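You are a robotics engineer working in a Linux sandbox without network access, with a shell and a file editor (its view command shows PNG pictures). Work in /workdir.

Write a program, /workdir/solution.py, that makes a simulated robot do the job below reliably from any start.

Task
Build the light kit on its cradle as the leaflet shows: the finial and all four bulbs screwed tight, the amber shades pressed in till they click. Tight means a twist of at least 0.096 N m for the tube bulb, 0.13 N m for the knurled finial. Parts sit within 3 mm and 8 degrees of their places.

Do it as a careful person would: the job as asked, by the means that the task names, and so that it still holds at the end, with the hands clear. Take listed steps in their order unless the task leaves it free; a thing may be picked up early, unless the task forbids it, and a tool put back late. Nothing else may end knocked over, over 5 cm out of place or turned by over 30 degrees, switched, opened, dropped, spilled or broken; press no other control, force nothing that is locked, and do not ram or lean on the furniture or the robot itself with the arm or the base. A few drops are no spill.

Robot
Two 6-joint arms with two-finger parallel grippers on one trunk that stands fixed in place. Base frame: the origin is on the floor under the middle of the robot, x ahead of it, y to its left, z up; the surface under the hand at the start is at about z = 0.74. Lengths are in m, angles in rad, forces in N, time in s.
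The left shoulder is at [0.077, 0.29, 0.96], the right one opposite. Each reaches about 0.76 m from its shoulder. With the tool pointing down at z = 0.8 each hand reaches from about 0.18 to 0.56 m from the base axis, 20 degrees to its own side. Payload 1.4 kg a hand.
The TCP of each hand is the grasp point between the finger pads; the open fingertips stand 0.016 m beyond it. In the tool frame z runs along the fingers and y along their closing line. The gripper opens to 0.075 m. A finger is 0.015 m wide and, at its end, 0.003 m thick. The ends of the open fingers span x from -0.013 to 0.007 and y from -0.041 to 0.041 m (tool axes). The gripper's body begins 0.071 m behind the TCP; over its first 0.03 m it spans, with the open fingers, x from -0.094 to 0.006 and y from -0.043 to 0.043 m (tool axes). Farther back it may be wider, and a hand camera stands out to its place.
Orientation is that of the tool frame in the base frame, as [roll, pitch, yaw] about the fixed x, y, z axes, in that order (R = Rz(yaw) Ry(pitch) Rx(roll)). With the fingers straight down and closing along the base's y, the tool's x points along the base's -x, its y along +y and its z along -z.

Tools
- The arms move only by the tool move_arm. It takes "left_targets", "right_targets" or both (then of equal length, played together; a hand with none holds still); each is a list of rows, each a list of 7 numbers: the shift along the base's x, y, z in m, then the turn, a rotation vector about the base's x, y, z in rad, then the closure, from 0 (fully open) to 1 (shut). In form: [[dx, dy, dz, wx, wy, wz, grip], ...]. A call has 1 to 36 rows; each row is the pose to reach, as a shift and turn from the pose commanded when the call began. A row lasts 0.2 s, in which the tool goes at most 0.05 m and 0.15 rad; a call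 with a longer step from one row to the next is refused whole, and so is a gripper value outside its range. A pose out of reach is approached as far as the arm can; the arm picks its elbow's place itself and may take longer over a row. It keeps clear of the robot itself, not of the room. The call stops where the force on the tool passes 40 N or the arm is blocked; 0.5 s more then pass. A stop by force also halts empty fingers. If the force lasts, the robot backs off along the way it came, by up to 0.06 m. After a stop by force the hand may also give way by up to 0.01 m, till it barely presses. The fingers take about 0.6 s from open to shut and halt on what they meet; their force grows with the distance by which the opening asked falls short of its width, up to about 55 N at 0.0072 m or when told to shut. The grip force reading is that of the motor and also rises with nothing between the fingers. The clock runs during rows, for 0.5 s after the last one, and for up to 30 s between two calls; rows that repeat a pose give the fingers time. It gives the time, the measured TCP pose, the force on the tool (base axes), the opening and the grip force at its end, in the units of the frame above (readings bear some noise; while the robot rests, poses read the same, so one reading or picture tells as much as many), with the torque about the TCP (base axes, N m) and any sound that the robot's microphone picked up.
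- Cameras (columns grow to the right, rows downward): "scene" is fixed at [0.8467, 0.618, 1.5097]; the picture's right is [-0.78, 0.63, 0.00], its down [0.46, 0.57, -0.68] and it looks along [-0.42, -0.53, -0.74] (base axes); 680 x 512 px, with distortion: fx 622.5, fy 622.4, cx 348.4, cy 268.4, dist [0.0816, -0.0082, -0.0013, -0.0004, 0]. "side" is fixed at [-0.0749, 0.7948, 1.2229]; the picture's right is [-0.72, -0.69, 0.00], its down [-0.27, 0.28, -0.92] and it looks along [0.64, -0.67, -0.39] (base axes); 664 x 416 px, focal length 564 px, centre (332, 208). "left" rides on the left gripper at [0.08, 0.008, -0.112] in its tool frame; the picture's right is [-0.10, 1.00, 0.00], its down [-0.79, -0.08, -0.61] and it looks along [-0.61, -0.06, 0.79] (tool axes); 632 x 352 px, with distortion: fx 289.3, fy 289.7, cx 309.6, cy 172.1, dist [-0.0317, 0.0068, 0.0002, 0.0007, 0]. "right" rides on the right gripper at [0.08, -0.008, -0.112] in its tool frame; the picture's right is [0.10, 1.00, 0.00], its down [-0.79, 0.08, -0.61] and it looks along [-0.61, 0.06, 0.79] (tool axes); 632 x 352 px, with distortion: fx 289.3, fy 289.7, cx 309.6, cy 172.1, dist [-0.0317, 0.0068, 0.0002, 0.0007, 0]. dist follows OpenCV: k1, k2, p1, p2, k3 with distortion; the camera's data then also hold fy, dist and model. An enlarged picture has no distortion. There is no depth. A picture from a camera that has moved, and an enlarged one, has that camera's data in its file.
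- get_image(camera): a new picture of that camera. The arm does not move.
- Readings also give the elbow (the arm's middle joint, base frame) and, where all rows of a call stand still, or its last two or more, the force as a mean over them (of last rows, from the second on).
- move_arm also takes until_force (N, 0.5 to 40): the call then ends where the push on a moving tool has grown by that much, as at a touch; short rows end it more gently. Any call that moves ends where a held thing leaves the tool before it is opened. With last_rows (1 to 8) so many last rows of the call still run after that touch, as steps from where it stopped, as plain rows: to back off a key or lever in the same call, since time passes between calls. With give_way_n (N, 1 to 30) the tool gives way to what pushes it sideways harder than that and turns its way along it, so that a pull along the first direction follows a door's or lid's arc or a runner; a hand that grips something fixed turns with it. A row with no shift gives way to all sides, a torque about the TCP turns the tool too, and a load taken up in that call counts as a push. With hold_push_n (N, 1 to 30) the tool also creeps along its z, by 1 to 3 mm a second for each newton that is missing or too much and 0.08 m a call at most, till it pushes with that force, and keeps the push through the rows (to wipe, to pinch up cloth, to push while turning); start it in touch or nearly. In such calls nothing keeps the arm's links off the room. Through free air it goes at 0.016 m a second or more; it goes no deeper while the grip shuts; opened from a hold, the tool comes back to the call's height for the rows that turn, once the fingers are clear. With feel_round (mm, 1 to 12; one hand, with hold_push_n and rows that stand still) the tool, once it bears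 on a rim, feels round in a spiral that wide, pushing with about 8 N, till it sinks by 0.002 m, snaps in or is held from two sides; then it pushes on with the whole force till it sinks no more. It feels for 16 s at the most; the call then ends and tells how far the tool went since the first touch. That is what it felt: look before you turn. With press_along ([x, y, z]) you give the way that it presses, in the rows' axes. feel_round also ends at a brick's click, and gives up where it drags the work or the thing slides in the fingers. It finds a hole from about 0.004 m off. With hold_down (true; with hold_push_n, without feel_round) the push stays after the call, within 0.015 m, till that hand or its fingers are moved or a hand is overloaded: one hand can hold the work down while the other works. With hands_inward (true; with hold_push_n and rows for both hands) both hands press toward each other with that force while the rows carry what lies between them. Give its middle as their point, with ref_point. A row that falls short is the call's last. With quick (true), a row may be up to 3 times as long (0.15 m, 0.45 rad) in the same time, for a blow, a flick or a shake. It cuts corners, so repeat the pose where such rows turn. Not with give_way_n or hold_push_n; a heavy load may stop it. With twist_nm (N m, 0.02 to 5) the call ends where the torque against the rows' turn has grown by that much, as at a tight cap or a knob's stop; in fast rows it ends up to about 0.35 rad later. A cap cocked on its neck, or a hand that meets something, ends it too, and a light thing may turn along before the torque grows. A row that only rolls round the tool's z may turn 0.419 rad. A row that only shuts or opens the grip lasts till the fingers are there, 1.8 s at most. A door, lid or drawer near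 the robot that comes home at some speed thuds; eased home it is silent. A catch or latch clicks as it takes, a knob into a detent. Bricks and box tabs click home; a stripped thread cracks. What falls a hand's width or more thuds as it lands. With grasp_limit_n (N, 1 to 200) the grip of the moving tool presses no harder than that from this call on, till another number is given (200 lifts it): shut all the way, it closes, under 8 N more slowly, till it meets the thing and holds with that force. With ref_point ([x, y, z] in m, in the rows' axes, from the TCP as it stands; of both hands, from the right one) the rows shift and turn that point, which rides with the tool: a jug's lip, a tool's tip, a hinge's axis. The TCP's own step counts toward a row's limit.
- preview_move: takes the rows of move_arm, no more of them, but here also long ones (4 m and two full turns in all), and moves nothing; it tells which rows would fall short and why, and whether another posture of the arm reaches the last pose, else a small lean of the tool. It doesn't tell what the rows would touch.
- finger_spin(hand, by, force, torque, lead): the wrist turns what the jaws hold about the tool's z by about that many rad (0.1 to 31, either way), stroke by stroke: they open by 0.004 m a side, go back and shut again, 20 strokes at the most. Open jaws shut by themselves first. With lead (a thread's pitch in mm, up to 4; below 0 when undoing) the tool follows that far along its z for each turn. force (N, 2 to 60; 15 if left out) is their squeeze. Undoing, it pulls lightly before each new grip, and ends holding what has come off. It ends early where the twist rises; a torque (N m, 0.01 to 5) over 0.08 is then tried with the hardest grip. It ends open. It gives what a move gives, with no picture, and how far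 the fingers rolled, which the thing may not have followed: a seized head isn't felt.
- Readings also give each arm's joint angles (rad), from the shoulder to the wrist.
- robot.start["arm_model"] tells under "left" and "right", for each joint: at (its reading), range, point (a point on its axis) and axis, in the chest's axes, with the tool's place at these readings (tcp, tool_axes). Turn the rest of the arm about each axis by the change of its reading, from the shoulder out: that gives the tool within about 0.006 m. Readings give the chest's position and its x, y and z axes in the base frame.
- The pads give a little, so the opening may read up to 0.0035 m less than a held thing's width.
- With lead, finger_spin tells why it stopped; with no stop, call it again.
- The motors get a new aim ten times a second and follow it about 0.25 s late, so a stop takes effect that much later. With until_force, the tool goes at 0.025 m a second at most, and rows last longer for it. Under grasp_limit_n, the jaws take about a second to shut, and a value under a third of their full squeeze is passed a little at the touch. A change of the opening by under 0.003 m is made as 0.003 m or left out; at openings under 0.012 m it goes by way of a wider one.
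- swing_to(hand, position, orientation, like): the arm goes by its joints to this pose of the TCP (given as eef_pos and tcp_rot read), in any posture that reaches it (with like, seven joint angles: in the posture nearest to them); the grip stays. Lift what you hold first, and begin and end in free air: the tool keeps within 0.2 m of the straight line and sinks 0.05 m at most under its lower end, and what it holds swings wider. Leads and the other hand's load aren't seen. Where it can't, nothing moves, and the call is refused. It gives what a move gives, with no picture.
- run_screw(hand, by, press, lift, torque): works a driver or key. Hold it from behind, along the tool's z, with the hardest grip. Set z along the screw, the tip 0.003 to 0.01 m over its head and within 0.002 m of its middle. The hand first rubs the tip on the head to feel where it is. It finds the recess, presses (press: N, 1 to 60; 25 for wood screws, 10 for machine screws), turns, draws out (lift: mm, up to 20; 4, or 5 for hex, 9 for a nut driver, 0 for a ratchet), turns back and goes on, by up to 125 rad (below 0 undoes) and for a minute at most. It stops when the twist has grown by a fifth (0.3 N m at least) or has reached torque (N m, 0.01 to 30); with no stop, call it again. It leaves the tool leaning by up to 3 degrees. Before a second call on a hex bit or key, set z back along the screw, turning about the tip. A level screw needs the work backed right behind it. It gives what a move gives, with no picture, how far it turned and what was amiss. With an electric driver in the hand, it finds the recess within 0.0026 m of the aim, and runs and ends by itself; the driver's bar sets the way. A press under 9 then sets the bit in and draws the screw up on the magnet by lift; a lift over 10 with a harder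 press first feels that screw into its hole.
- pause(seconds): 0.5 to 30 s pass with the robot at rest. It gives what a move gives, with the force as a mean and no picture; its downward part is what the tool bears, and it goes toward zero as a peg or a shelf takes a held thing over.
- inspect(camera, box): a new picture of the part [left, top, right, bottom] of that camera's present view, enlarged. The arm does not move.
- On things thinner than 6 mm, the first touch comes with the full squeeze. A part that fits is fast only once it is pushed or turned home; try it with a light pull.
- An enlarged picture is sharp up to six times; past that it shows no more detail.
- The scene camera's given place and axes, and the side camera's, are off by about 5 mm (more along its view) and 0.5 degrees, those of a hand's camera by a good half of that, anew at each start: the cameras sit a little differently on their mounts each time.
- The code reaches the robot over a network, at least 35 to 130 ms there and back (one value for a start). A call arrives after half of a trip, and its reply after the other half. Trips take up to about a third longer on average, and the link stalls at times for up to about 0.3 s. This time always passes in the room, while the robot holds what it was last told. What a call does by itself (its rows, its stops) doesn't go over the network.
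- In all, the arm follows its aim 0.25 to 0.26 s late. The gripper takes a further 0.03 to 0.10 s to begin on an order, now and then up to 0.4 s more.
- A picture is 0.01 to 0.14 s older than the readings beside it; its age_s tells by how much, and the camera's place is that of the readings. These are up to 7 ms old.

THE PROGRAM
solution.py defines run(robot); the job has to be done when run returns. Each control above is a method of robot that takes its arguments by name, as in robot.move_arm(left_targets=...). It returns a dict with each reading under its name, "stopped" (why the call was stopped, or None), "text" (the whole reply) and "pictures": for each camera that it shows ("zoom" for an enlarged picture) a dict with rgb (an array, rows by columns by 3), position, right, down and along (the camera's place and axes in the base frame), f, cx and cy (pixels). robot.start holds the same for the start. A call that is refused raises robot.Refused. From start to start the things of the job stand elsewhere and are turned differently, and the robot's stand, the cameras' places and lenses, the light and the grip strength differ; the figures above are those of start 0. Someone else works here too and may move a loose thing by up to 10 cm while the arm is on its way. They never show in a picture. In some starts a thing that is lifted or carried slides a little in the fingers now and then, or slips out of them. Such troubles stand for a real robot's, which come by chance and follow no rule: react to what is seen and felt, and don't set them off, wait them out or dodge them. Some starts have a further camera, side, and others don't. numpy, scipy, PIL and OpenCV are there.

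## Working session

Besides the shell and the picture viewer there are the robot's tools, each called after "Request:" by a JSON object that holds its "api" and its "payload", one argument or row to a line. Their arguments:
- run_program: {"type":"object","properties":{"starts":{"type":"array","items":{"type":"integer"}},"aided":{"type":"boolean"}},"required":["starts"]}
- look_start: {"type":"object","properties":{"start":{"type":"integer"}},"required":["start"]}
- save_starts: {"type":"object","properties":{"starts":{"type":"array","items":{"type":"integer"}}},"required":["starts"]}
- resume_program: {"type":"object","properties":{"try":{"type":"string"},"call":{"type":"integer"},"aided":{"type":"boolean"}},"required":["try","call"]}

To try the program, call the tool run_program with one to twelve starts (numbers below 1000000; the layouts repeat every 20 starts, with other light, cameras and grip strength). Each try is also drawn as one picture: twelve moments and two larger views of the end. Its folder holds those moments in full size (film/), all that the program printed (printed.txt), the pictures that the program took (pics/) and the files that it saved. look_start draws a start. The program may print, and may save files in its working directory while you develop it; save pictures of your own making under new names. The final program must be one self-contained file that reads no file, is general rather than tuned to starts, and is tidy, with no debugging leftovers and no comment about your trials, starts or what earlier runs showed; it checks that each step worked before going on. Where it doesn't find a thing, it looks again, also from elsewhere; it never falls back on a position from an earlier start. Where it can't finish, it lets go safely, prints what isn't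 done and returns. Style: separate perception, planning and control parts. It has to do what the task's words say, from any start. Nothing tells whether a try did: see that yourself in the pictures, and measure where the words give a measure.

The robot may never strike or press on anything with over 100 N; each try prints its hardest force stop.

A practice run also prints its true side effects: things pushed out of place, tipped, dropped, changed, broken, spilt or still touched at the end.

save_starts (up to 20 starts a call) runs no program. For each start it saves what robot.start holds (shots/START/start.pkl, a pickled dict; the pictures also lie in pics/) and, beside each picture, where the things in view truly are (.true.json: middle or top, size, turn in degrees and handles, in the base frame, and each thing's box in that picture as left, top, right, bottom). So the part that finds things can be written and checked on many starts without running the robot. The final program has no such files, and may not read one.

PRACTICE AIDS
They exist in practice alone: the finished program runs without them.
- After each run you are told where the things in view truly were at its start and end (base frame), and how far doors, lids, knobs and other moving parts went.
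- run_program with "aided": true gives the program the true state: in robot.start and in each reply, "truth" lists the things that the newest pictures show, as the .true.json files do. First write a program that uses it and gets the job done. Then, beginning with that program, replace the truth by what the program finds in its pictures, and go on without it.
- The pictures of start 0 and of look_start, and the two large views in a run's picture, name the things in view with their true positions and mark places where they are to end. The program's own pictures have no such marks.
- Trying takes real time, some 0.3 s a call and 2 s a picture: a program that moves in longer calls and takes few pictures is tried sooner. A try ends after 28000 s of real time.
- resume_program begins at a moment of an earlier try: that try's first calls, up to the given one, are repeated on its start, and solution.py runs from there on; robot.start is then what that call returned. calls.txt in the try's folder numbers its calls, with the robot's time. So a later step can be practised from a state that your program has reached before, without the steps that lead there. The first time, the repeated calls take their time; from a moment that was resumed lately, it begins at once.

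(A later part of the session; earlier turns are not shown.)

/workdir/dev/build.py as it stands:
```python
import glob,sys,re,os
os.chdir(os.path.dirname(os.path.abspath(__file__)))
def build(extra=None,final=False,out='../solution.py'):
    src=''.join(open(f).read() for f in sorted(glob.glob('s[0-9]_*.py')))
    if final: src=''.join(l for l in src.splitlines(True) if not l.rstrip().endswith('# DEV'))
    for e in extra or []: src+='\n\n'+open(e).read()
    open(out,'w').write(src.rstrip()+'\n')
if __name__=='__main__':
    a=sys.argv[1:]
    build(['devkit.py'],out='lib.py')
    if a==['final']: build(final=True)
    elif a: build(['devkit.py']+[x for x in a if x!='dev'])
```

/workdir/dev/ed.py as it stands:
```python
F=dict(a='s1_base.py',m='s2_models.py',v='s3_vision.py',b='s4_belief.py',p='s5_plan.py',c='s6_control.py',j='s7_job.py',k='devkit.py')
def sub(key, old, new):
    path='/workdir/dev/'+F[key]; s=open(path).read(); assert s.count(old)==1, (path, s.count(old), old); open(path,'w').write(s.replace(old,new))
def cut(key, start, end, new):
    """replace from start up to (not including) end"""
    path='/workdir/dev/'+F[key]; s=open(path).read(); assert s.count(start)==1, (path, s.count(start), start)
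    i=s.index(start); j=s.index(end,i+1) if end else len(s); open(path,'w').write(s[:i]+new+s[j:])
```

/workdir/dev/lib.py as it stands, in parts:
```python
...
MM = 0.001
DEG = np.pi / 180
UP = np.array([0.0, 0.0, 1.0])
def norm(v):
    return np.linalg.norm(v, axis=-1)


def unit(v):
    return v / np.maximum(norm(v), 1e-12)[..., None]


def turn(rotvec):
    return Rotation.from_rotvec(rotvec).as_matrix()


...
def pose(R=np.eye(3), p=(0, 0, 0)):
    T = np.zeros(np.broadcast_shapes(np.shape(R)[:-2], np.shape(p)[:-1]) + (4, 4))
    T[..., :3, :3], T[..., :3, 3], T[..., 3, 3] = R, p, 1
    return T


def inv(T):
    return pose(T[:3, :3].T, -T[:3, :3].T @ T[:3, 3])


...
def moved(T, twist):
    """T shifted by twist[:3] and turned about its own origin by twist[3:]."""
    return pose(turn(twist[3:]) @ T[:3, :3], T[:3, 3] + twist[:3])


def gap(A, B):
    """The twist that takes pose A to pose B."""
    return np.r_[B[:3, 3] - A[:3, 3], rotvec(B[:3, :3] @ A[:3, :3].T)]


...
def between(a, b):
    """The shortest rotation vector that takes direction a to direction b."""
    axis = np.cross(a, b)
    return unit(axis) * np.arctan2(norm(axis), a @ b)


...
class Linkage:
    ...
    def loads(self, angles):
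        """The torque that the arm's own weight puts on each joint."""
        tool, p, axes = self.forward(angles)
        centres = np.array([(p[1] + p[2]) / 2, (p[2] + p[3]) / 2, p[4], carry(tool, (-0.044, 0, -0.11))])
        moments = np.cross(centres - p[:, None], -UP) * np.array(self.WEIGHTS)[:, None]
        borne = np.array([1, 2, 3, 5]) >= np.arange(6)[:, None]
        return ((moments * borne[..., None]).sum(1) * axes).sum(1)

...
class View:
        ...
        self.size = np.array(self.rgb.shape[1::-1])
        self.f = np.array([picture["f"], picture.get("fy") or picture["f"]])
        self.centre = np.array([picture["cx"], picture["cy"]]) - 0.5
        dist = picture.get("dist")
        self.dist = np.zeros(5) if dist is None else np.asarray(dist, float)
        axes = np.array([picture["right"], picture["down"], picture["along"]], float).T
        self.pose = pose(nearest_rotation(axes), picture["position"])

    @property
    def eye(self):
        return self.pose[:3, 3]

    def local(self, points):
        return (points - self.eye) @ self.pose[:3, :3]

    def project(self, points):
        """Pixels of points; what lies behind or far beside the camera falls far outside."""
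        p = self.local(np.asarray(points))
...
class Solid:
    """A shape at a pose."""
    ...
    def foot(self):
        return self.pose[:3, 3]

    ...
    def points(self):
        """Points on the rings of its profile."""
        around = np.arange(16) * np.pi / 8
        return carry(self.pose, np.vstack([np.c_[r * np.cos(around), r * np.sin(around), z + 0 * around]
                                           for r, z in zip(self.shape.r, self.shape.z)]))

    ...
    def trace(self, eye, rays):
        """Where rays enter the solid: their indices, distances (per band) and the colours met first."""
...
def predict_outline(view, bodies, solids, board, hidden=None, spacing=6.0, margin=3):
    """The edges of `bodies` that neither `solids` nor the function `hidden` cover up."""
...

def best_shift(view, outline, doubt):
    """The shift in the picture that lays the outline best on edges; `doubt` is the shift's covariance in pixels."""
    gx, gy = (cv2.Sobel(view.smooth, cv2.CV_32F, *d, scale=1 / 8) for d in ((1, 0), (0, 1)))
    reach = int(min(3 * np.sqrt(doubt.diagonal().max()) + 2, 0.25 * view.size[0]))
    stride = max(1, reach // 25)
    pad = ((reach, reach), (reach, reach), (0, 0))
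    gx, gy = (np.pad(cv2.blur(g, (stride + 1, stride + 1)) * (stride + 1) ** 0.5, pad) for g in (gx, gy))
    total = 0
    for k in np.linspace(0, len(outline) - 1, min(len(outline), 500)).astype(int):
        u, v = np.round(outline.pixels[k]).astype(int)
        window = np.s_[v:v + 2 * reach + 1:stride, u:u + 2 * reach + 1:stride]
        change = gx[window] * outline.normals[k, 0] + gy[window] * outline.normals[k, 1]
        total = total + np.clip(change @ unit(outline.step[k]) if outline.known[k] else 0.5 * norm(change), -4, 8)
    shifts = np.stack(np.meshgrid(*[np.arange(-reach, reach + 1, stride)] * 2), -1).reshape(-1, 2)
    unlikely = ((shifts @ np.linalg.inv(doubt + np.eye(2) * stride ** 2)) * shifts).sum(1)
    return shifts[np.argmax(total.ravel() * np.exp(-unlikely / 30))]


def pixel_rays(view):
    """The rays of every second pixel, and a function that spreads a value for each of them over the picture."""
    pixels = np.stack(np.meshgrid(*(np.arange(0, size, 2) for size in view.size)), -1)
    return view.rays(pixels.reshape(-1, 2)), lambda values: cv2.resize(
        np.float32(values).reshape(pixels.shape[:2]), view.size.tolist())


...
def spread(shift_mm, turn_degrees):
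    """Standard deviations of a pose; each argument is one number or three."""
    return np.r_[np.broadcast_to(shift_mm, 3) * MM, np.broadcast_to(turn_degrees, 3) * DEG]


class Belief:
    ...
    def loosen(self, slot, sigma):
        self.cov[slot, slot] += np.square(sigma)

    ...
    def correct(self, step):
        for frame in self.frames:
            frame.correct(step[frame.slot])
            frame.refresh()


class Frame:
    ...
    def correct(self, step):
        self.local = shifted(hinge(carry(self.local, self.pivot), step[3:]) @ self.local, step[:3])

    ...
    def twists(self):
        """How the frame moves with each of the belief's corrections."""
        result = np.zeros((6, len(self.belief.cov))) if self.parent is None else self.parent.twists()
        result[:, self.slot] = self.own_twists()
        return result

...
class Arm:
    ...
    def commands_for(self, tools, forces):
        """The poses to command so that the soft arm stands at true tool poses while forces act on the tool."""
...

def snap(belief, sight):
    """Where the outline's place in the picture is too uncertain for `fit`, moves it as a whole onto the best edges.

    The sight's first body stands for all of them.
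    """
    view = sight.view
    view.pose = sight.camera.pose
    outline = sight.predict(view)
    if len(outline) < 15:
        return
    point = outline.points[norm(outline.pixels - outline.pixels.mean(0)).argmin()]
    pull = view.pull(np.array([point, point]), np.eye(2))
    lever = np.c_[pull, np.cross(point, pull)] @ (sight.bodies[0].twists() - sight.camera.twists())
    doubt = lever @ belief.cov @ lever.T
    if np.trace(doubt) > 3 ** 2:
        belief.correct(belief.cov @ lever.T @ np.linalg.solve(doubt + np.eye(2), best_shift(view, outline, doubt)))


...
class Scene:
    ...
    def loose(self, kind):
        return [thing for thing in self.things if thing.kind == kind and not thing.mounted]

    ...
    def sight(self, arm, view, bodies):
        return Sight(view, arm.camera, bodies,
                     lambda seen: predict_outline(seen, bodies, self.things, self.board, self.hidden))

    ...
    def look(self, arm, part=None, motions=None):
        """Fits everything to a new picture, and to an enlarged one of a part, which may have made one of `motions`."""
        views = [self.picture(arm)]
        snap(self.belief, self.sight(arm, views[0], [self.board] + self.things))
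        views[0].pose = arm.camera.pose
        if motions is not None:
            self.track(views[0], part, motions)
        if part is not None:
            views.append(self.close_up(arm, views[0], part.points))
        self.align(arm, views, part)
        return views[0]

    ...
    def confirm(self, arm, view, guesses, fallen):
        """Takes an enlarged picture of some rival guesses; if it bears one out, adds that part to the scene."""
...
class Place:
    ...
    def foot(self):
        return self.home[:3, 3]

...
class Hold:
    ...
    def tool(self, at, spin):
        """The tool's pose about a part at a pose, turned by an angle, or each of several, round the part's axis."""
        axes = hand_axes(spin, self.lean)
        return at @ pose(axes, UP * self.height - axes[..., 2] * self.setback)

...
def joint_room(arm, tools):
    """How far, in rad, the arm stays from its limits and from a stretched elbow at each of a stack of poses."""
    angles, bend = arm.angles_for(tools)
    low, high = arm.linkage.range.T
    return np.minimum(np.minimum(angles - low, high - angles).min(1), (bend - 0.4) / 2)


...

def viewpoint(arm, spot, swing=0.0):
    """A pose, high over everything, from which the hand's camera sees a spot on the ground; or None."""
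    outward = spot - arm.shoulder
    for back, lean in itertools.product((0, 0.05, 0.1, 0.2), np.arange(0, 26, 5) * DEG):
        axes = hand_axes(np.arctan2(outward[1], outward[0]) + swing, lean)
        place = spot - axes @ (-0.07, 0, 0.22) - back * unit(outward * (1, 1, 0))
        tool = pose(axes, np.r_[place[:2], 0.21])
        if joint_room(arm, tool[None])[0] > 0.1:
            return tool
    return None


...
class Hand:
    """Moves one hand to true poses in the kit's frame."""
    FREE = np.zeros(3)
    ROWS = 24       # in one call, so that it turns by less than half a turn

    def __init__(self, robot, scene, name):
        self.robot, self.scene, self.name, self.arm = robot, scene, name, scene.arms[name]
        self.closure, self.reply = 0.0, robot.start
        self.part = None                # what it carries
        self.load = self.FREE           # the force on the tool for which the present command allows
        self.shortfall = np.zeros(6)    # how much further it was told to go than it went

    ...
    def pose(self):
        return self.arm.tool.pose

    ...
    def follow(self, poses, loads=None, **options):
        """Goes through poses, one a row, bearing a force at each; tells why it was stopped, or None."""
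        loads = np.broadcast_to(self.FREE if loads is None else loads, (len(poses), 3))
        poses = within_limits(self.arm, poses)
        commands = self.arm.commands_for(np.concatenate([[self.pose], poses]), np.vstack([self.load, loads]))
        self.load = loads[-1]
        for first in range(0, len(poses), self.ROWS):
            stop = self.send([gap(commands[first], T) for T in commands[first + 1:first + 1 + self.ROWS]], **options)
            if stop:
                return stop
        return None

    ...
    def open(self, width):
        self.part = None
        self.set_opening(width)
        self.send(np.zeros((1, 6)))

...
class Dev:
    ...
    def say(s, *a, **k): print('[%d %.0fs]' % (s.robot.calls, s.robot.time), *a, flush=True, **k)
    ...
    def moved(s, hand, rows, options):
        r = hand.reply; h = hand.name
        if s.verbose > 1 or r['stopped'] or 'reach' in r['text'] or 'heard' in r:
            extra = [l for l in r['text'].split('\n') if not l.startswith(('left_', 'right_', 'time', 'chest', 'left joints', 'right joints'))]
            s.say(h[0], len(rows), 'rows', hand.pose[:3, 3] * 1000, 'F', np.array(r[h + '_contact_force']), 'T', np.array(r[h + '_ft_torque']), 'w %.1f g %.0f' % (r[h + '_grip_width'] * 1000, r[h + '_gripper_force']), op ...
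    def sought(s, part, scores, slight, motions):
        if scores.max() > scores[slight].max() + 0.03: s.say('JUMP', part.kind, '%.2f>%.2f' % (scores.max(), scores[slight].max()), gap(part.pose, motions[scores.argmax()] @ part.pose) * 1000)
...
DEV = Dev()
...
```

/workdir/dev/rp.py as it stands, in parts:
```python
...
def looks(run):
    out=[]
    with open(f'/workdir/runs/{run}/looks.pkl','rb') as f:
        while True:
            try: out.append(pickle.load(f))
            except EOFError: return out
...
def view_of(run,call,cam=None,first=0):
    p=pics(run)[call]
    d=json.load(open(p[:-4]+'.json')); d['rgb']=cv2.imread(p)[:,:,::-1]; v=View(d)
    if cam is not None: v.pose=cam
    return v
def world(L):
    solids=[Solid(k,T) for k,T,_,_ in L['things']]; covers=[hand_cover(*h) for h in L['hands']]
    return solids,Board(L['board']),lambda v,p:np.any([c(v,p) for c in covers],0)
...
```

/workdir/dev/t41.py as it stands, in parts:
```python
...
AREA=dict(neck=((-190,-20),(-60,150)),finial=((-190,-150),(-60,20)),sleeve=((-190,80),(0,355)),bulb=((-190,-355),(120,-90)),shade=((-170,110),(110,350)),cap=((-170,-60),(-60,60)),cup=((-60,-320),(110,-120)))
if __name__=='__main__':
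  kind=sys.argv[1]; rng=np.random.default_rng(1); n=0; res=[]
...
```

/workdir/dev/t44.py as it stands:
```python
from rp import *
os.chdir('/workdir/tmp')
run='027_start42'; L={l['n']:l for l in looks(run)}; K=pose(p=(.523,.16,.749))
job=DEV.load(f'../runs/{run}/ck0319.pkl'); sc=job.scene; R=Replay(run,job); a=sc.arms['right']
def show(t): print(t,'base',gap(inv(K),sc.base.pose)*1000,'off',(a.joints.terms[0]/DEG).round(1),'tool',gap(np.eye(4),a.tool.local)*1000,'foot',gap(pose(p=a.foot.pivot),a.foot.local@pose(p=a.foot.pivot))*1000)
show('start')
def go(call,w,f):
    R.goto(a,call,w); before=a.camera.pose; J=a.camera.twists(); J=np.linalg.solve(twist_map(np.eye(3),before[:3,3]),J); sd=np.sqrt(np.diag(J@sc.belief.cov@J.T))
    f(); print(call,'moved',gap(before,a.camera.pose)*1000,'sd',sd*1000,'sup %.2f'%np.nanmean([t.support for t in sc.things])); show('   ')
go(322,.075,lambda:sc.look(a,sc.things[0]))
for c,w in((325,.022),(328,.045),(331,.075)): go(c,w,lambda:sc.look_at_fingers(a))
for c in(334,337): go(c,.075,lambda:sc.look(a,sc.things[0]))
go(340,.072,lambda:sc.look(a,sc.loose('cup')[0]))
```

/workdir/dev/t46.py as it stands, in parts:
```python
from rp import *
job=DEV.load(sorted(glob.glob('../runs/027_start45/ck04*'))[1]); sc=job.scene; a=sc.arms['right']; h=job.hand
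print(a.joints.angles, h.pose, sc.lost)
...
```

```bash
cd /workdir/dev && python3 - <<'E'
from ed import *
cut('v','def best_shift(view, outline, doubt):','def pixel_rays','''def best_shift(view, outline, doubt):
    """The shift in the picture that lays the outline best on edges; `doubt` is the shift's covariance in pixels.

    A shift far beyond that doubt is taken only where it is much better.
    """
    gx, gy = (cv2.Sobel(view.smooth, cv2.CV_32F, *d, scale=1 / 8) for d in ((1, 0), (0, 1)))
    reach = 2 * int(np.clip(1.5 * np.sqrt(doubt.diagonal().max()), 30, 80))
    stride = reach // 30
    pad = ((reach, reach), (reach, reach), (0, 0))
    gx, gy = (np.pad(cv2.blur(g, (stride + 1, stride + 1)) * (stride + 1) ** 0.5, pad) for g in (gx, gy))
    total = 0
    for k in np.linspace(0, len(outline) - 1, min(len(outline), 400)).astype(int):
        u, v = np.round(outline.pixels[k]).astype(int)
        window = np.s_[v:v + 2 * reach + 1:stride, u:u + 2 * reach + 1:stride]
        change = gx[window] * outline.normals[k, 0] + gy[window] * outline.normals[k, 1]
        total = total + np.clip(change @ unit(outline.step[k]) if outline.known[k] else 0.5 * norm(change), -4, 8)
    shifts = np.stack(np.meshgrid(*[np.arange(-reach, reach + 1, stride)] * 2), -1).reshape(-1, 2)
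    unlikely = ((shifts @ np.linalg.inv(doubt + np.eye(2) * stride ** 2)) * shifts).sum(1)
    return shifts[np.argmax(total.ravel() * np.maximum(np.exp(-unlikely / 30), 0.6))]


''')
cut('b','def snap(belief, sight):','KIT = [','''def snap(belief, sight, lose_faith):
    """Where the outline's place in the picture is too uncertain for `fit`, moves it as a whole onto the best edges.

    The sight's first body stands for all of them. Calls `lose_faith` first if they lie much farther off than expected.
    """
    view = sight.view
    view.pose = sight.camera.pose
    outline = sight.predict(view)
    if len(outline) < 15:
        return
    point = outline.points[norm(outline.pixels - outline.pixels.mean(0)).argmin()]
    pull = view.pull(np.array([point, point]), np.eye(2))
    lever = np.c_[pull, np.cross(point, pull)] @ (sight.bodies[0].twists() - sight.camera.twists())
    doubt = lever @ belief.cov @ lever.T
    shift = best_shift(view, outline, doubt)
    DEV.snapped(shift, doubt)  # DEV
    if shift @ np.linalg.solve(doubt + 4 * np.eye(2), shift) > 9:
        lose_faith()
        doubt = lever @ belief.cov @ lever.T
    if np.trace(doubt) > 3 ** 2:
        belief.correct(belief.cov @ lever.T @ np.linalg.solve(doubt + np.eye(2), shift))


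''')
sub('b',"""        snap(self.belief, self.sight(arm, views[0], [self.board] + self.things))
""","""        standing = [thing for thing in self.things if not thing.parent]
        snap(self.belief, self.sight(arm, views[0], [self.board] + standing), arm.lose_faith)
""")
sub('b',"""    @property
    def shoulder(self):""",'''    def lose_faith(self):
        """Becomes less sure of what has been learnt about the arm's joints."""
        self.foot.belief.loosen(self.foot.slot, spread(2, 0.3))
        self.foot.belief.loosen(self.joints.slot, np.outer([0.005, 0, 0, 0.015], [1, 1, 1, 2, 2, 2]).ravel())

    @property
    def shoulder(self):''')
sub('k',"    def sought(s,","""    def snapped(s, shift, doubt):
        m = shift @ np.linalg.solve(doubt + 4 * np.eye(2), shift)
        if m > 6: s.say('SURPRISE %.0f' % m, shift, np.sqrt(doubt.diagonal()))
    def sought(s,""")
sub('p',"""    for back, lean in itertools.product((0, 0.05, 0.1, 0.2), np.arange(0, 26, 5) * DEG):""","""    for margin, back, lean in itertools.product((0.2, 0.1), (0, 0.05, 0.1, 0.2), np.arange(0, 26, 5) * DEG):""")
sub('p',"""        if joint_room(arm, tool[None])[0] > 0.1:
            return tool""","""        if joint_room(arm, tool[None])[0] > margin:
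            return tool""")
sub('p',"def viewpoint(arm",'''def short_steps(poses):
    """The poses, with more put in where a step would be too long for one row."""
    result = poses[:1]
    for a, b in zip(poses, poses[1:]):
        step = gap(a, b)
        count = 1 + int(max(norm(step[:3]) / 0.045, norm(step[3:]) / 0.14))
        result += [moved(a, step * (k + 1) / count) for k in range(count)]
    return result


def viewpoint(arm''')
sub('c',"""        commands = self.arm.commands_for(np.concatenate([[self.pose], poses]), np.vstack([self.load, loads]))
        self.load = loads[-1]
        for first in range(0, len(poses), self.ROWS):""","""        commands = short_steps(self.arm.commands_for(np.concatenate([[self.pose], poses]), np.vstack([self.load, loads])))
        self.load = loads[-1]
        for first in range(0, len(commands) - 1, self.ROWS):""")
sub('c',"""    ROWS = 24       # in one call, so that it turns by less than half a turn""","""    ROWS = 24       # in one call, so that it turns by less than half a turn""")
E
python3 build.py; cat >> t44.py <<'E'
for c in (345,353): go(c,.072,lambda:sc.look(a,sc.loose('cup')[0] if c==353 else None))
print(gap(a.given_mount,a.camera.local)*1000)
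E
grep -E "^(34[4-9]|35[0-5]) " ../runs/027_start42/calls.txt | tr '\n' ';'; python3 t44.py 2>&1 | grep -v "^    base"
```

```text
344 432.0 s get_image;345 432.8 s move_arm;346 434.3 s move_arm;347 436.5 s move_arm;348 436.6 s get_image;349 437.3 s inspect;350 438.3 s inspect;351 441.8 s move_arm;352 441.8 s get_image;353 442.0 s inspect;354 442.5 s inspect;355 442.8 s inspect;start base [32.88 -3.67 -6.8  -1.58 -0.02 33.85] off [0. 0. 0. 0. 0. 0.] tool [0. 0. 0. 0. 0. 0.] foot [0. 0. 0. 0. 0. 0.]
322 moved [-34.14   1.61  -4.39  40.16 -46.3  -27.17] sd [13.88 13.1  16.67 61.6  60.34 60.09] sup 0.72
325 moved [-0.03  0.06 -0.04  0.08 -0.07  0.01] sd [0.64 0.62 0.51 2.59 2.51 3.93] sup 0.72
328 moved [-0.    0.01  0.    0.01 -0.01  0.  ] sd [0.59 0.58 0.58 2.5  2.43 3.21] sup 0.72
331 moved [ 0.   -0.    0.    0.   -0.01  0.  ] sd [0.6  0.58 0.61 2.62 2.54 3.07] sup 0.72
[334 0s] SURPRISE 7 [12 -2] [4.06 4.49]
334 moved [ -4.99  -1.58   7.54  -4.82 -73.93  -1.8 ] sd [ 2.8   3.28  3.12 19.19 17.77  6.72] sup 0.64
337 moved [-3.26 -0.93 -3.73  6.76 -9.84 -1.23] sd [1.51 1.56 2.12 6.97 7.21 3.3 ] sup 0.76
[340 0s] SURPRISE 43 [-12  32] [3.58 4.81]
340 moved [-18.82  -9.24 -11.92  -8.38  35.15  -6.6 ] sd [3.12 3.83 1.57 5.83 6.39 3.36] sup 0.74
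Traceback (most recent call last):
  File "/workdir/dev/t44.py", line 14, in <module>
    for c in (345,353): go(c,.072,lambda:sc.look(a,sc.loose('cup')[0] if c==353 else None))
                        ~~^^^^^^^^^^^^^^^^^^^^^^^^^^^^^^^^^^^^^^^^^^^^^^^^^^^^^^^^^^^^^^^^^
  File "/workdir/dev/t44.py", line 8, in go
    R.goto(a,call,w); before=a.camera.pose; J=a.camera.twists(); J=np.linalg.solve(twist_map(np.eye(3),before[:3,3]),J); sd=np.sqrt(np.diag(J@sc.belief.cov@J.T))
    ~~~~~~^^^^^^^^^^
  File "/workdir/dev/rp.py", line 30, in goto
    tool=View(s.pic(call)).pose@inv(arm.given_mount); arm.opening=opening
              ~~~~~^^^^^^
  File "/workdir/dev/rp.py", line 28, in pic
    p=pics(s.run)[call]; d=json.load(open(p[:-4]+'.json')); d['rgb']=cv2.imread(p)[:,:,::-1]; return d
      ~~~~~~~~~~~^^^^^^
KeyError: 345
```

```bash
cd /workdir/dev && sed -i 's/^for c in (345,353).*/for c in (348,352): go(c,.072,lambda:sc.look(a,sc.loose("cup")[0] if c==352 else None))/' t44.py && sed -i "s/^def show(t): .*/def show(t): print(t,'mount',gap(a.given_mount,a.camera.local)*1000,'sd',np.sqrt(sc.belief.cov.diagonal()[a.camera.slot])*1000)/" t44.py && python3 t44.py | grep -v "^32[58]"
```

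```text
start mount [0. 0. 0. 0. 0. 0.] sd [4.   4.   4.   5.24 5.24 5.24]
322 moved [-34.14   1.61  -4.39  40.16 -46.3  -27.17] sd [13.88 13.1  16.67 61.6  60.34 60.09] sup 0.72
    mount [ 2.82  1.6  -0.48  0.02 -0.37  0.16] sd [3.74 3.86 3.86 5.21 5.22 5.22]
    mount [-3.97 -1.5   7.9   5.01 -0.78 -1.07] sd [0.59 0.58 0.91 3.07 3.39 4.92]
    mount [-4.42 -1.44  8.52  5.41  0.33 -1.57] sd [0.32 0.43 0.43 2.27 2.55 3.48]
331 moved [ 0.   -0.    0.    0.   -0.01  0.  ] sd [0.6  0.58 0.61 2.62 2.54 3.07] sup 0.72
    mount [-4.54 -1.51  8.64  5.43  0.8  -2.54] sd [0.25 0.37 0.31 1.96 2.19 2.79]
[334 0s] SURPRISE 7 [12 -2] [4.06 4.49]
334 moved [ -4.99  -1.58   7.54  -4.82 -73.93  -1.8 ] sd [ 2.8   3.28  3.12 19.19 17.77  6.72] sup 0.64
    mount [-4.56 -1.51  8.63  5.45  1.07 -2.58] sd [0.25 0.37 0.31 1.96 2.19 2.79]
337 moved [-3.26 -0.93 -3.73  6.76 -9.84 -1.23] sd [1.51 1.56 2.12 6.97 7.21 3.3 ] sup 0.76
    mount [-4.56 -1.52  8.66  5.43  0.88 -2.71] sd [0.25 0.37 0.31 1.96 2.19 2.79]
[340 0s] SURPRISE 43 [-12  32] [3.58 4.81]
340 moved [-18.82  -9.24 -11.92  -8.38  35.15  -6.6 ] sd [3.12 3.83 1.57 5.83 6.39 3.36] sup 0.74
    mount [-4.56 -1.55  8.66  5.35  0.84 -2.94] sd [0.25 0.37 0.31 1.96 2.19 2.79]
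348 moved [ 4.55 -2.12  0.17 -1.98  1.53 -5.96] sd [2.13 2.36 2.5  7.9  9.4  8.13] sup 0.73
    mount [-4.55 -1.55  8.65  5.35  0.86 -2.89] sd [0.25 0.37 0.31 1.96 2.19 2.79]
352 moved [-7.74  3.73 -6.02  3.65 20.35 -5.11] sd [2.13 2.64 1.99 4.93 7.51 5.31] sup 0.67
    mount [-4.54 -1.53  8.63  5.41  0.88 -2.75] sd [0.25 0.37 0.31 1.96 2.19 2.79]
[-4.54 -1.53  8.63  5.41  0.88 -2.75]
```

```bash
cd /workdir/dev && cat > cases.py <<'E'
"""close-ups taken by confirm() while looking for fallen parts"""
from rp import *
import re
def cases(runs):
    out=[]
    for run in runs:
        LL=looks(run); groups={}; first=True
        for line in open(f'/workdir/runs/{run}/log.txt'):
            if ' missing ' in line: first=False
            m=re.match(r'\[(\d+) \d+s\]\s+rival (\w+) \[(.*?)\] \[(.*?)\]',line)
            if m and not first:
                foot=np.array(m[3].split(),float)*MM; ax=unit(np.array(m[4].split(),float))
                R=turn(between(UP,ax)) if ax[2]>-.99 else turn(between(-UP,ax))@turn([np.pi,0,0])
                groups.setdefault(int(m[1]),[]).append(Solid(m[2],pose(R,foot)))
        for call,g in groups.items():
            l=[l for l in LL if l['calls'][-1]<call][-1]; out.append((run,call,g,l))
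    return out
class Fake(Scene):
    def __init__(s,l): s.things,s.board,s.hidden=world(l)
def draw(view,sc,solids,cols=((255,0,0),(0,255,0),(255,0,255)),size=(420,234)):
    im=view.rgb.astype(np.uint8).copy()
    for g,c in zip(solids,cols):
        for p in predict_outline(view,[g],sc.things+[g],sc.board,sc.hidden,spacing=7).pixels: cv2.circle(im,tuple(np.round(p*16).astype(int).tolist()),26,c,-1,cv2.LINE_AA,4)
    return cv2.resize(im,size,interpolation=cv2.INTER_AREA)
def sheet(ims,w=4,name='a'):
    ims=ims+[ims[0]*0]*(-len(ims)%w); cv2.imwrite(f'/workdir/tmp/{name}.png',np.vstack([np.hstack(ims[k:k+w]) for k in range(0,len(ims),w)])[:,:,::-1])
if __name__=='__main__':
    C=cases([f'026_start{s}' for s in range(30,34)]+['027_start45','027_start51']); keep=[]; ims=[]
    for c in C:
        run,call,g,l=c
        if any(k[0]==run and k[2][0].kind==g[0].kind and norm(k[2][0].middle-g[0].middle)<.006 for k in keep): continue
        keep.append(c); im=draw(view_of(run,call,l['cam']),Fake(l),g[:1],size=(316,176)); cv2.putText(im,str(len(keep)-1),(4,16),0,.6,(255,255,255),2); ims.append(im)
    pickle.dump([(r,c,[(s.kind,s.pose) for s in g],l) for r,c,g,l in keep],open('/workdir/tmp/cases.pkl','wb')); print(len(C),len(keep)); sheet(ims,5)
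E
python3 cases.py
```

```text
45 30
```

View /workdir/tmp/a.png

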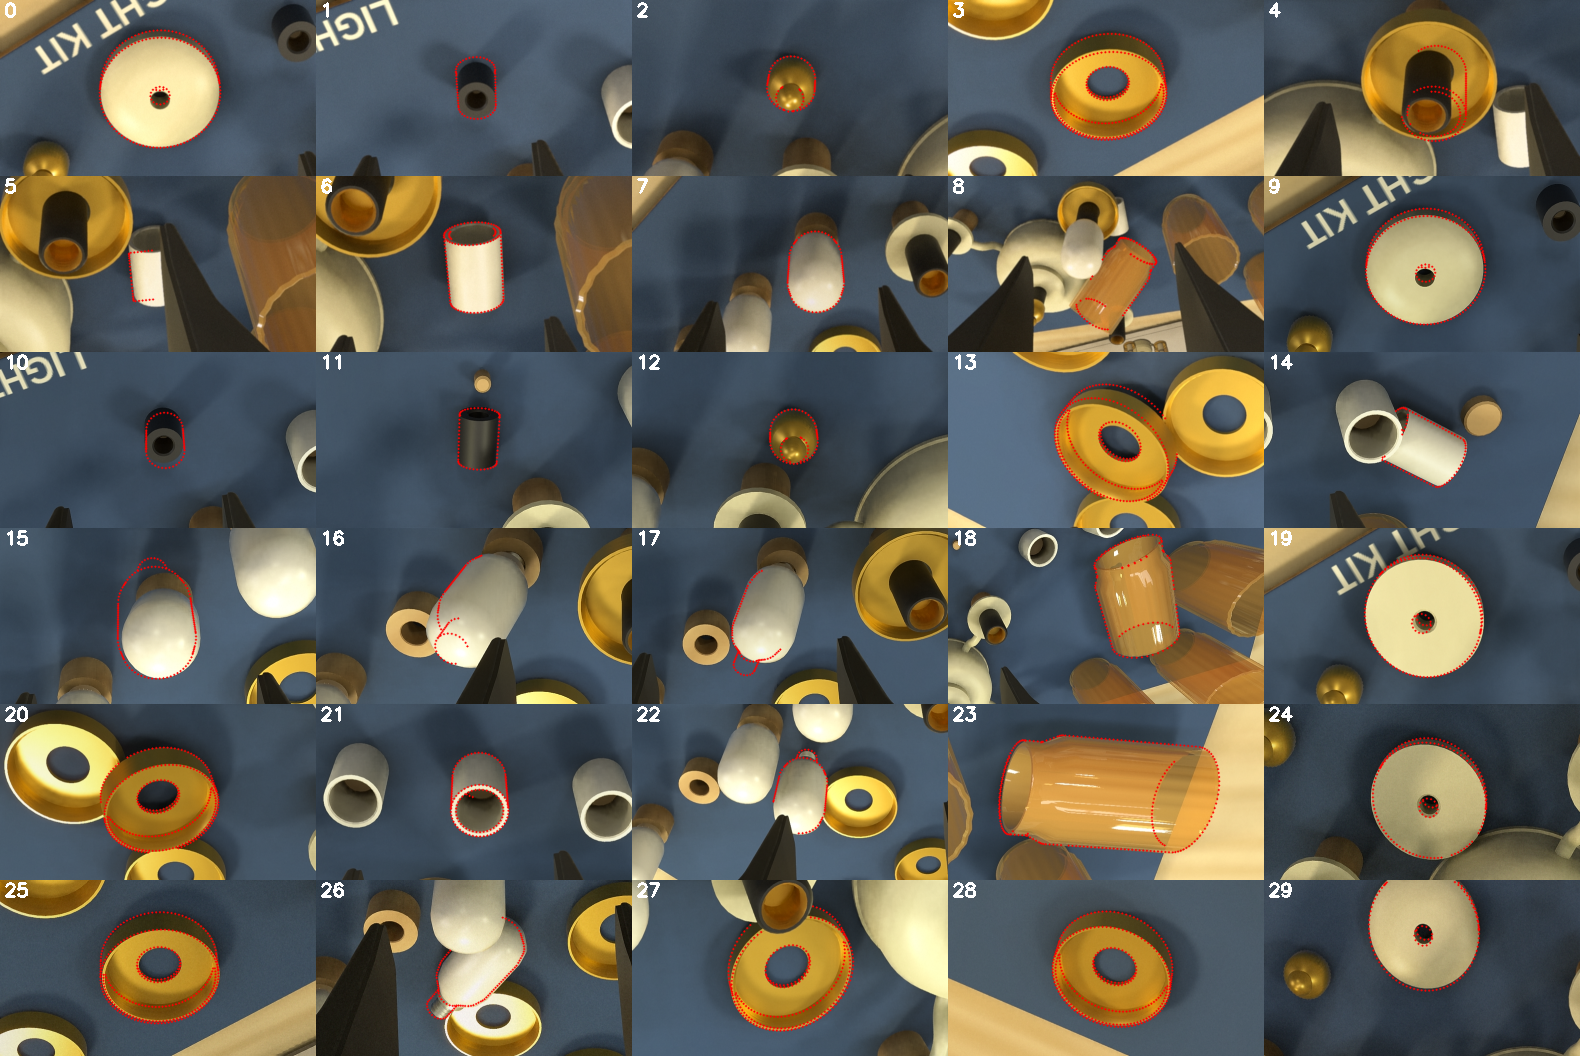

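```bash
cd /workdir; ls; wc -l dev/s*.py dev/devkit.py
```

```text
dev
pics
runs
shots
solution.py
start0
tmp
   105 dev/s1_base.py
   188 dev/s2_models.py
   444 dev/s3_vision.py
   518 dev/s4_belief.py
   390 dev/s5_plan.py
   168 dev/s6_control.py
   286 dev/s7_job.py
    10 dev/show.py
    12 dev/sv.py
   100 dev/devkit.py
  2221 total
```

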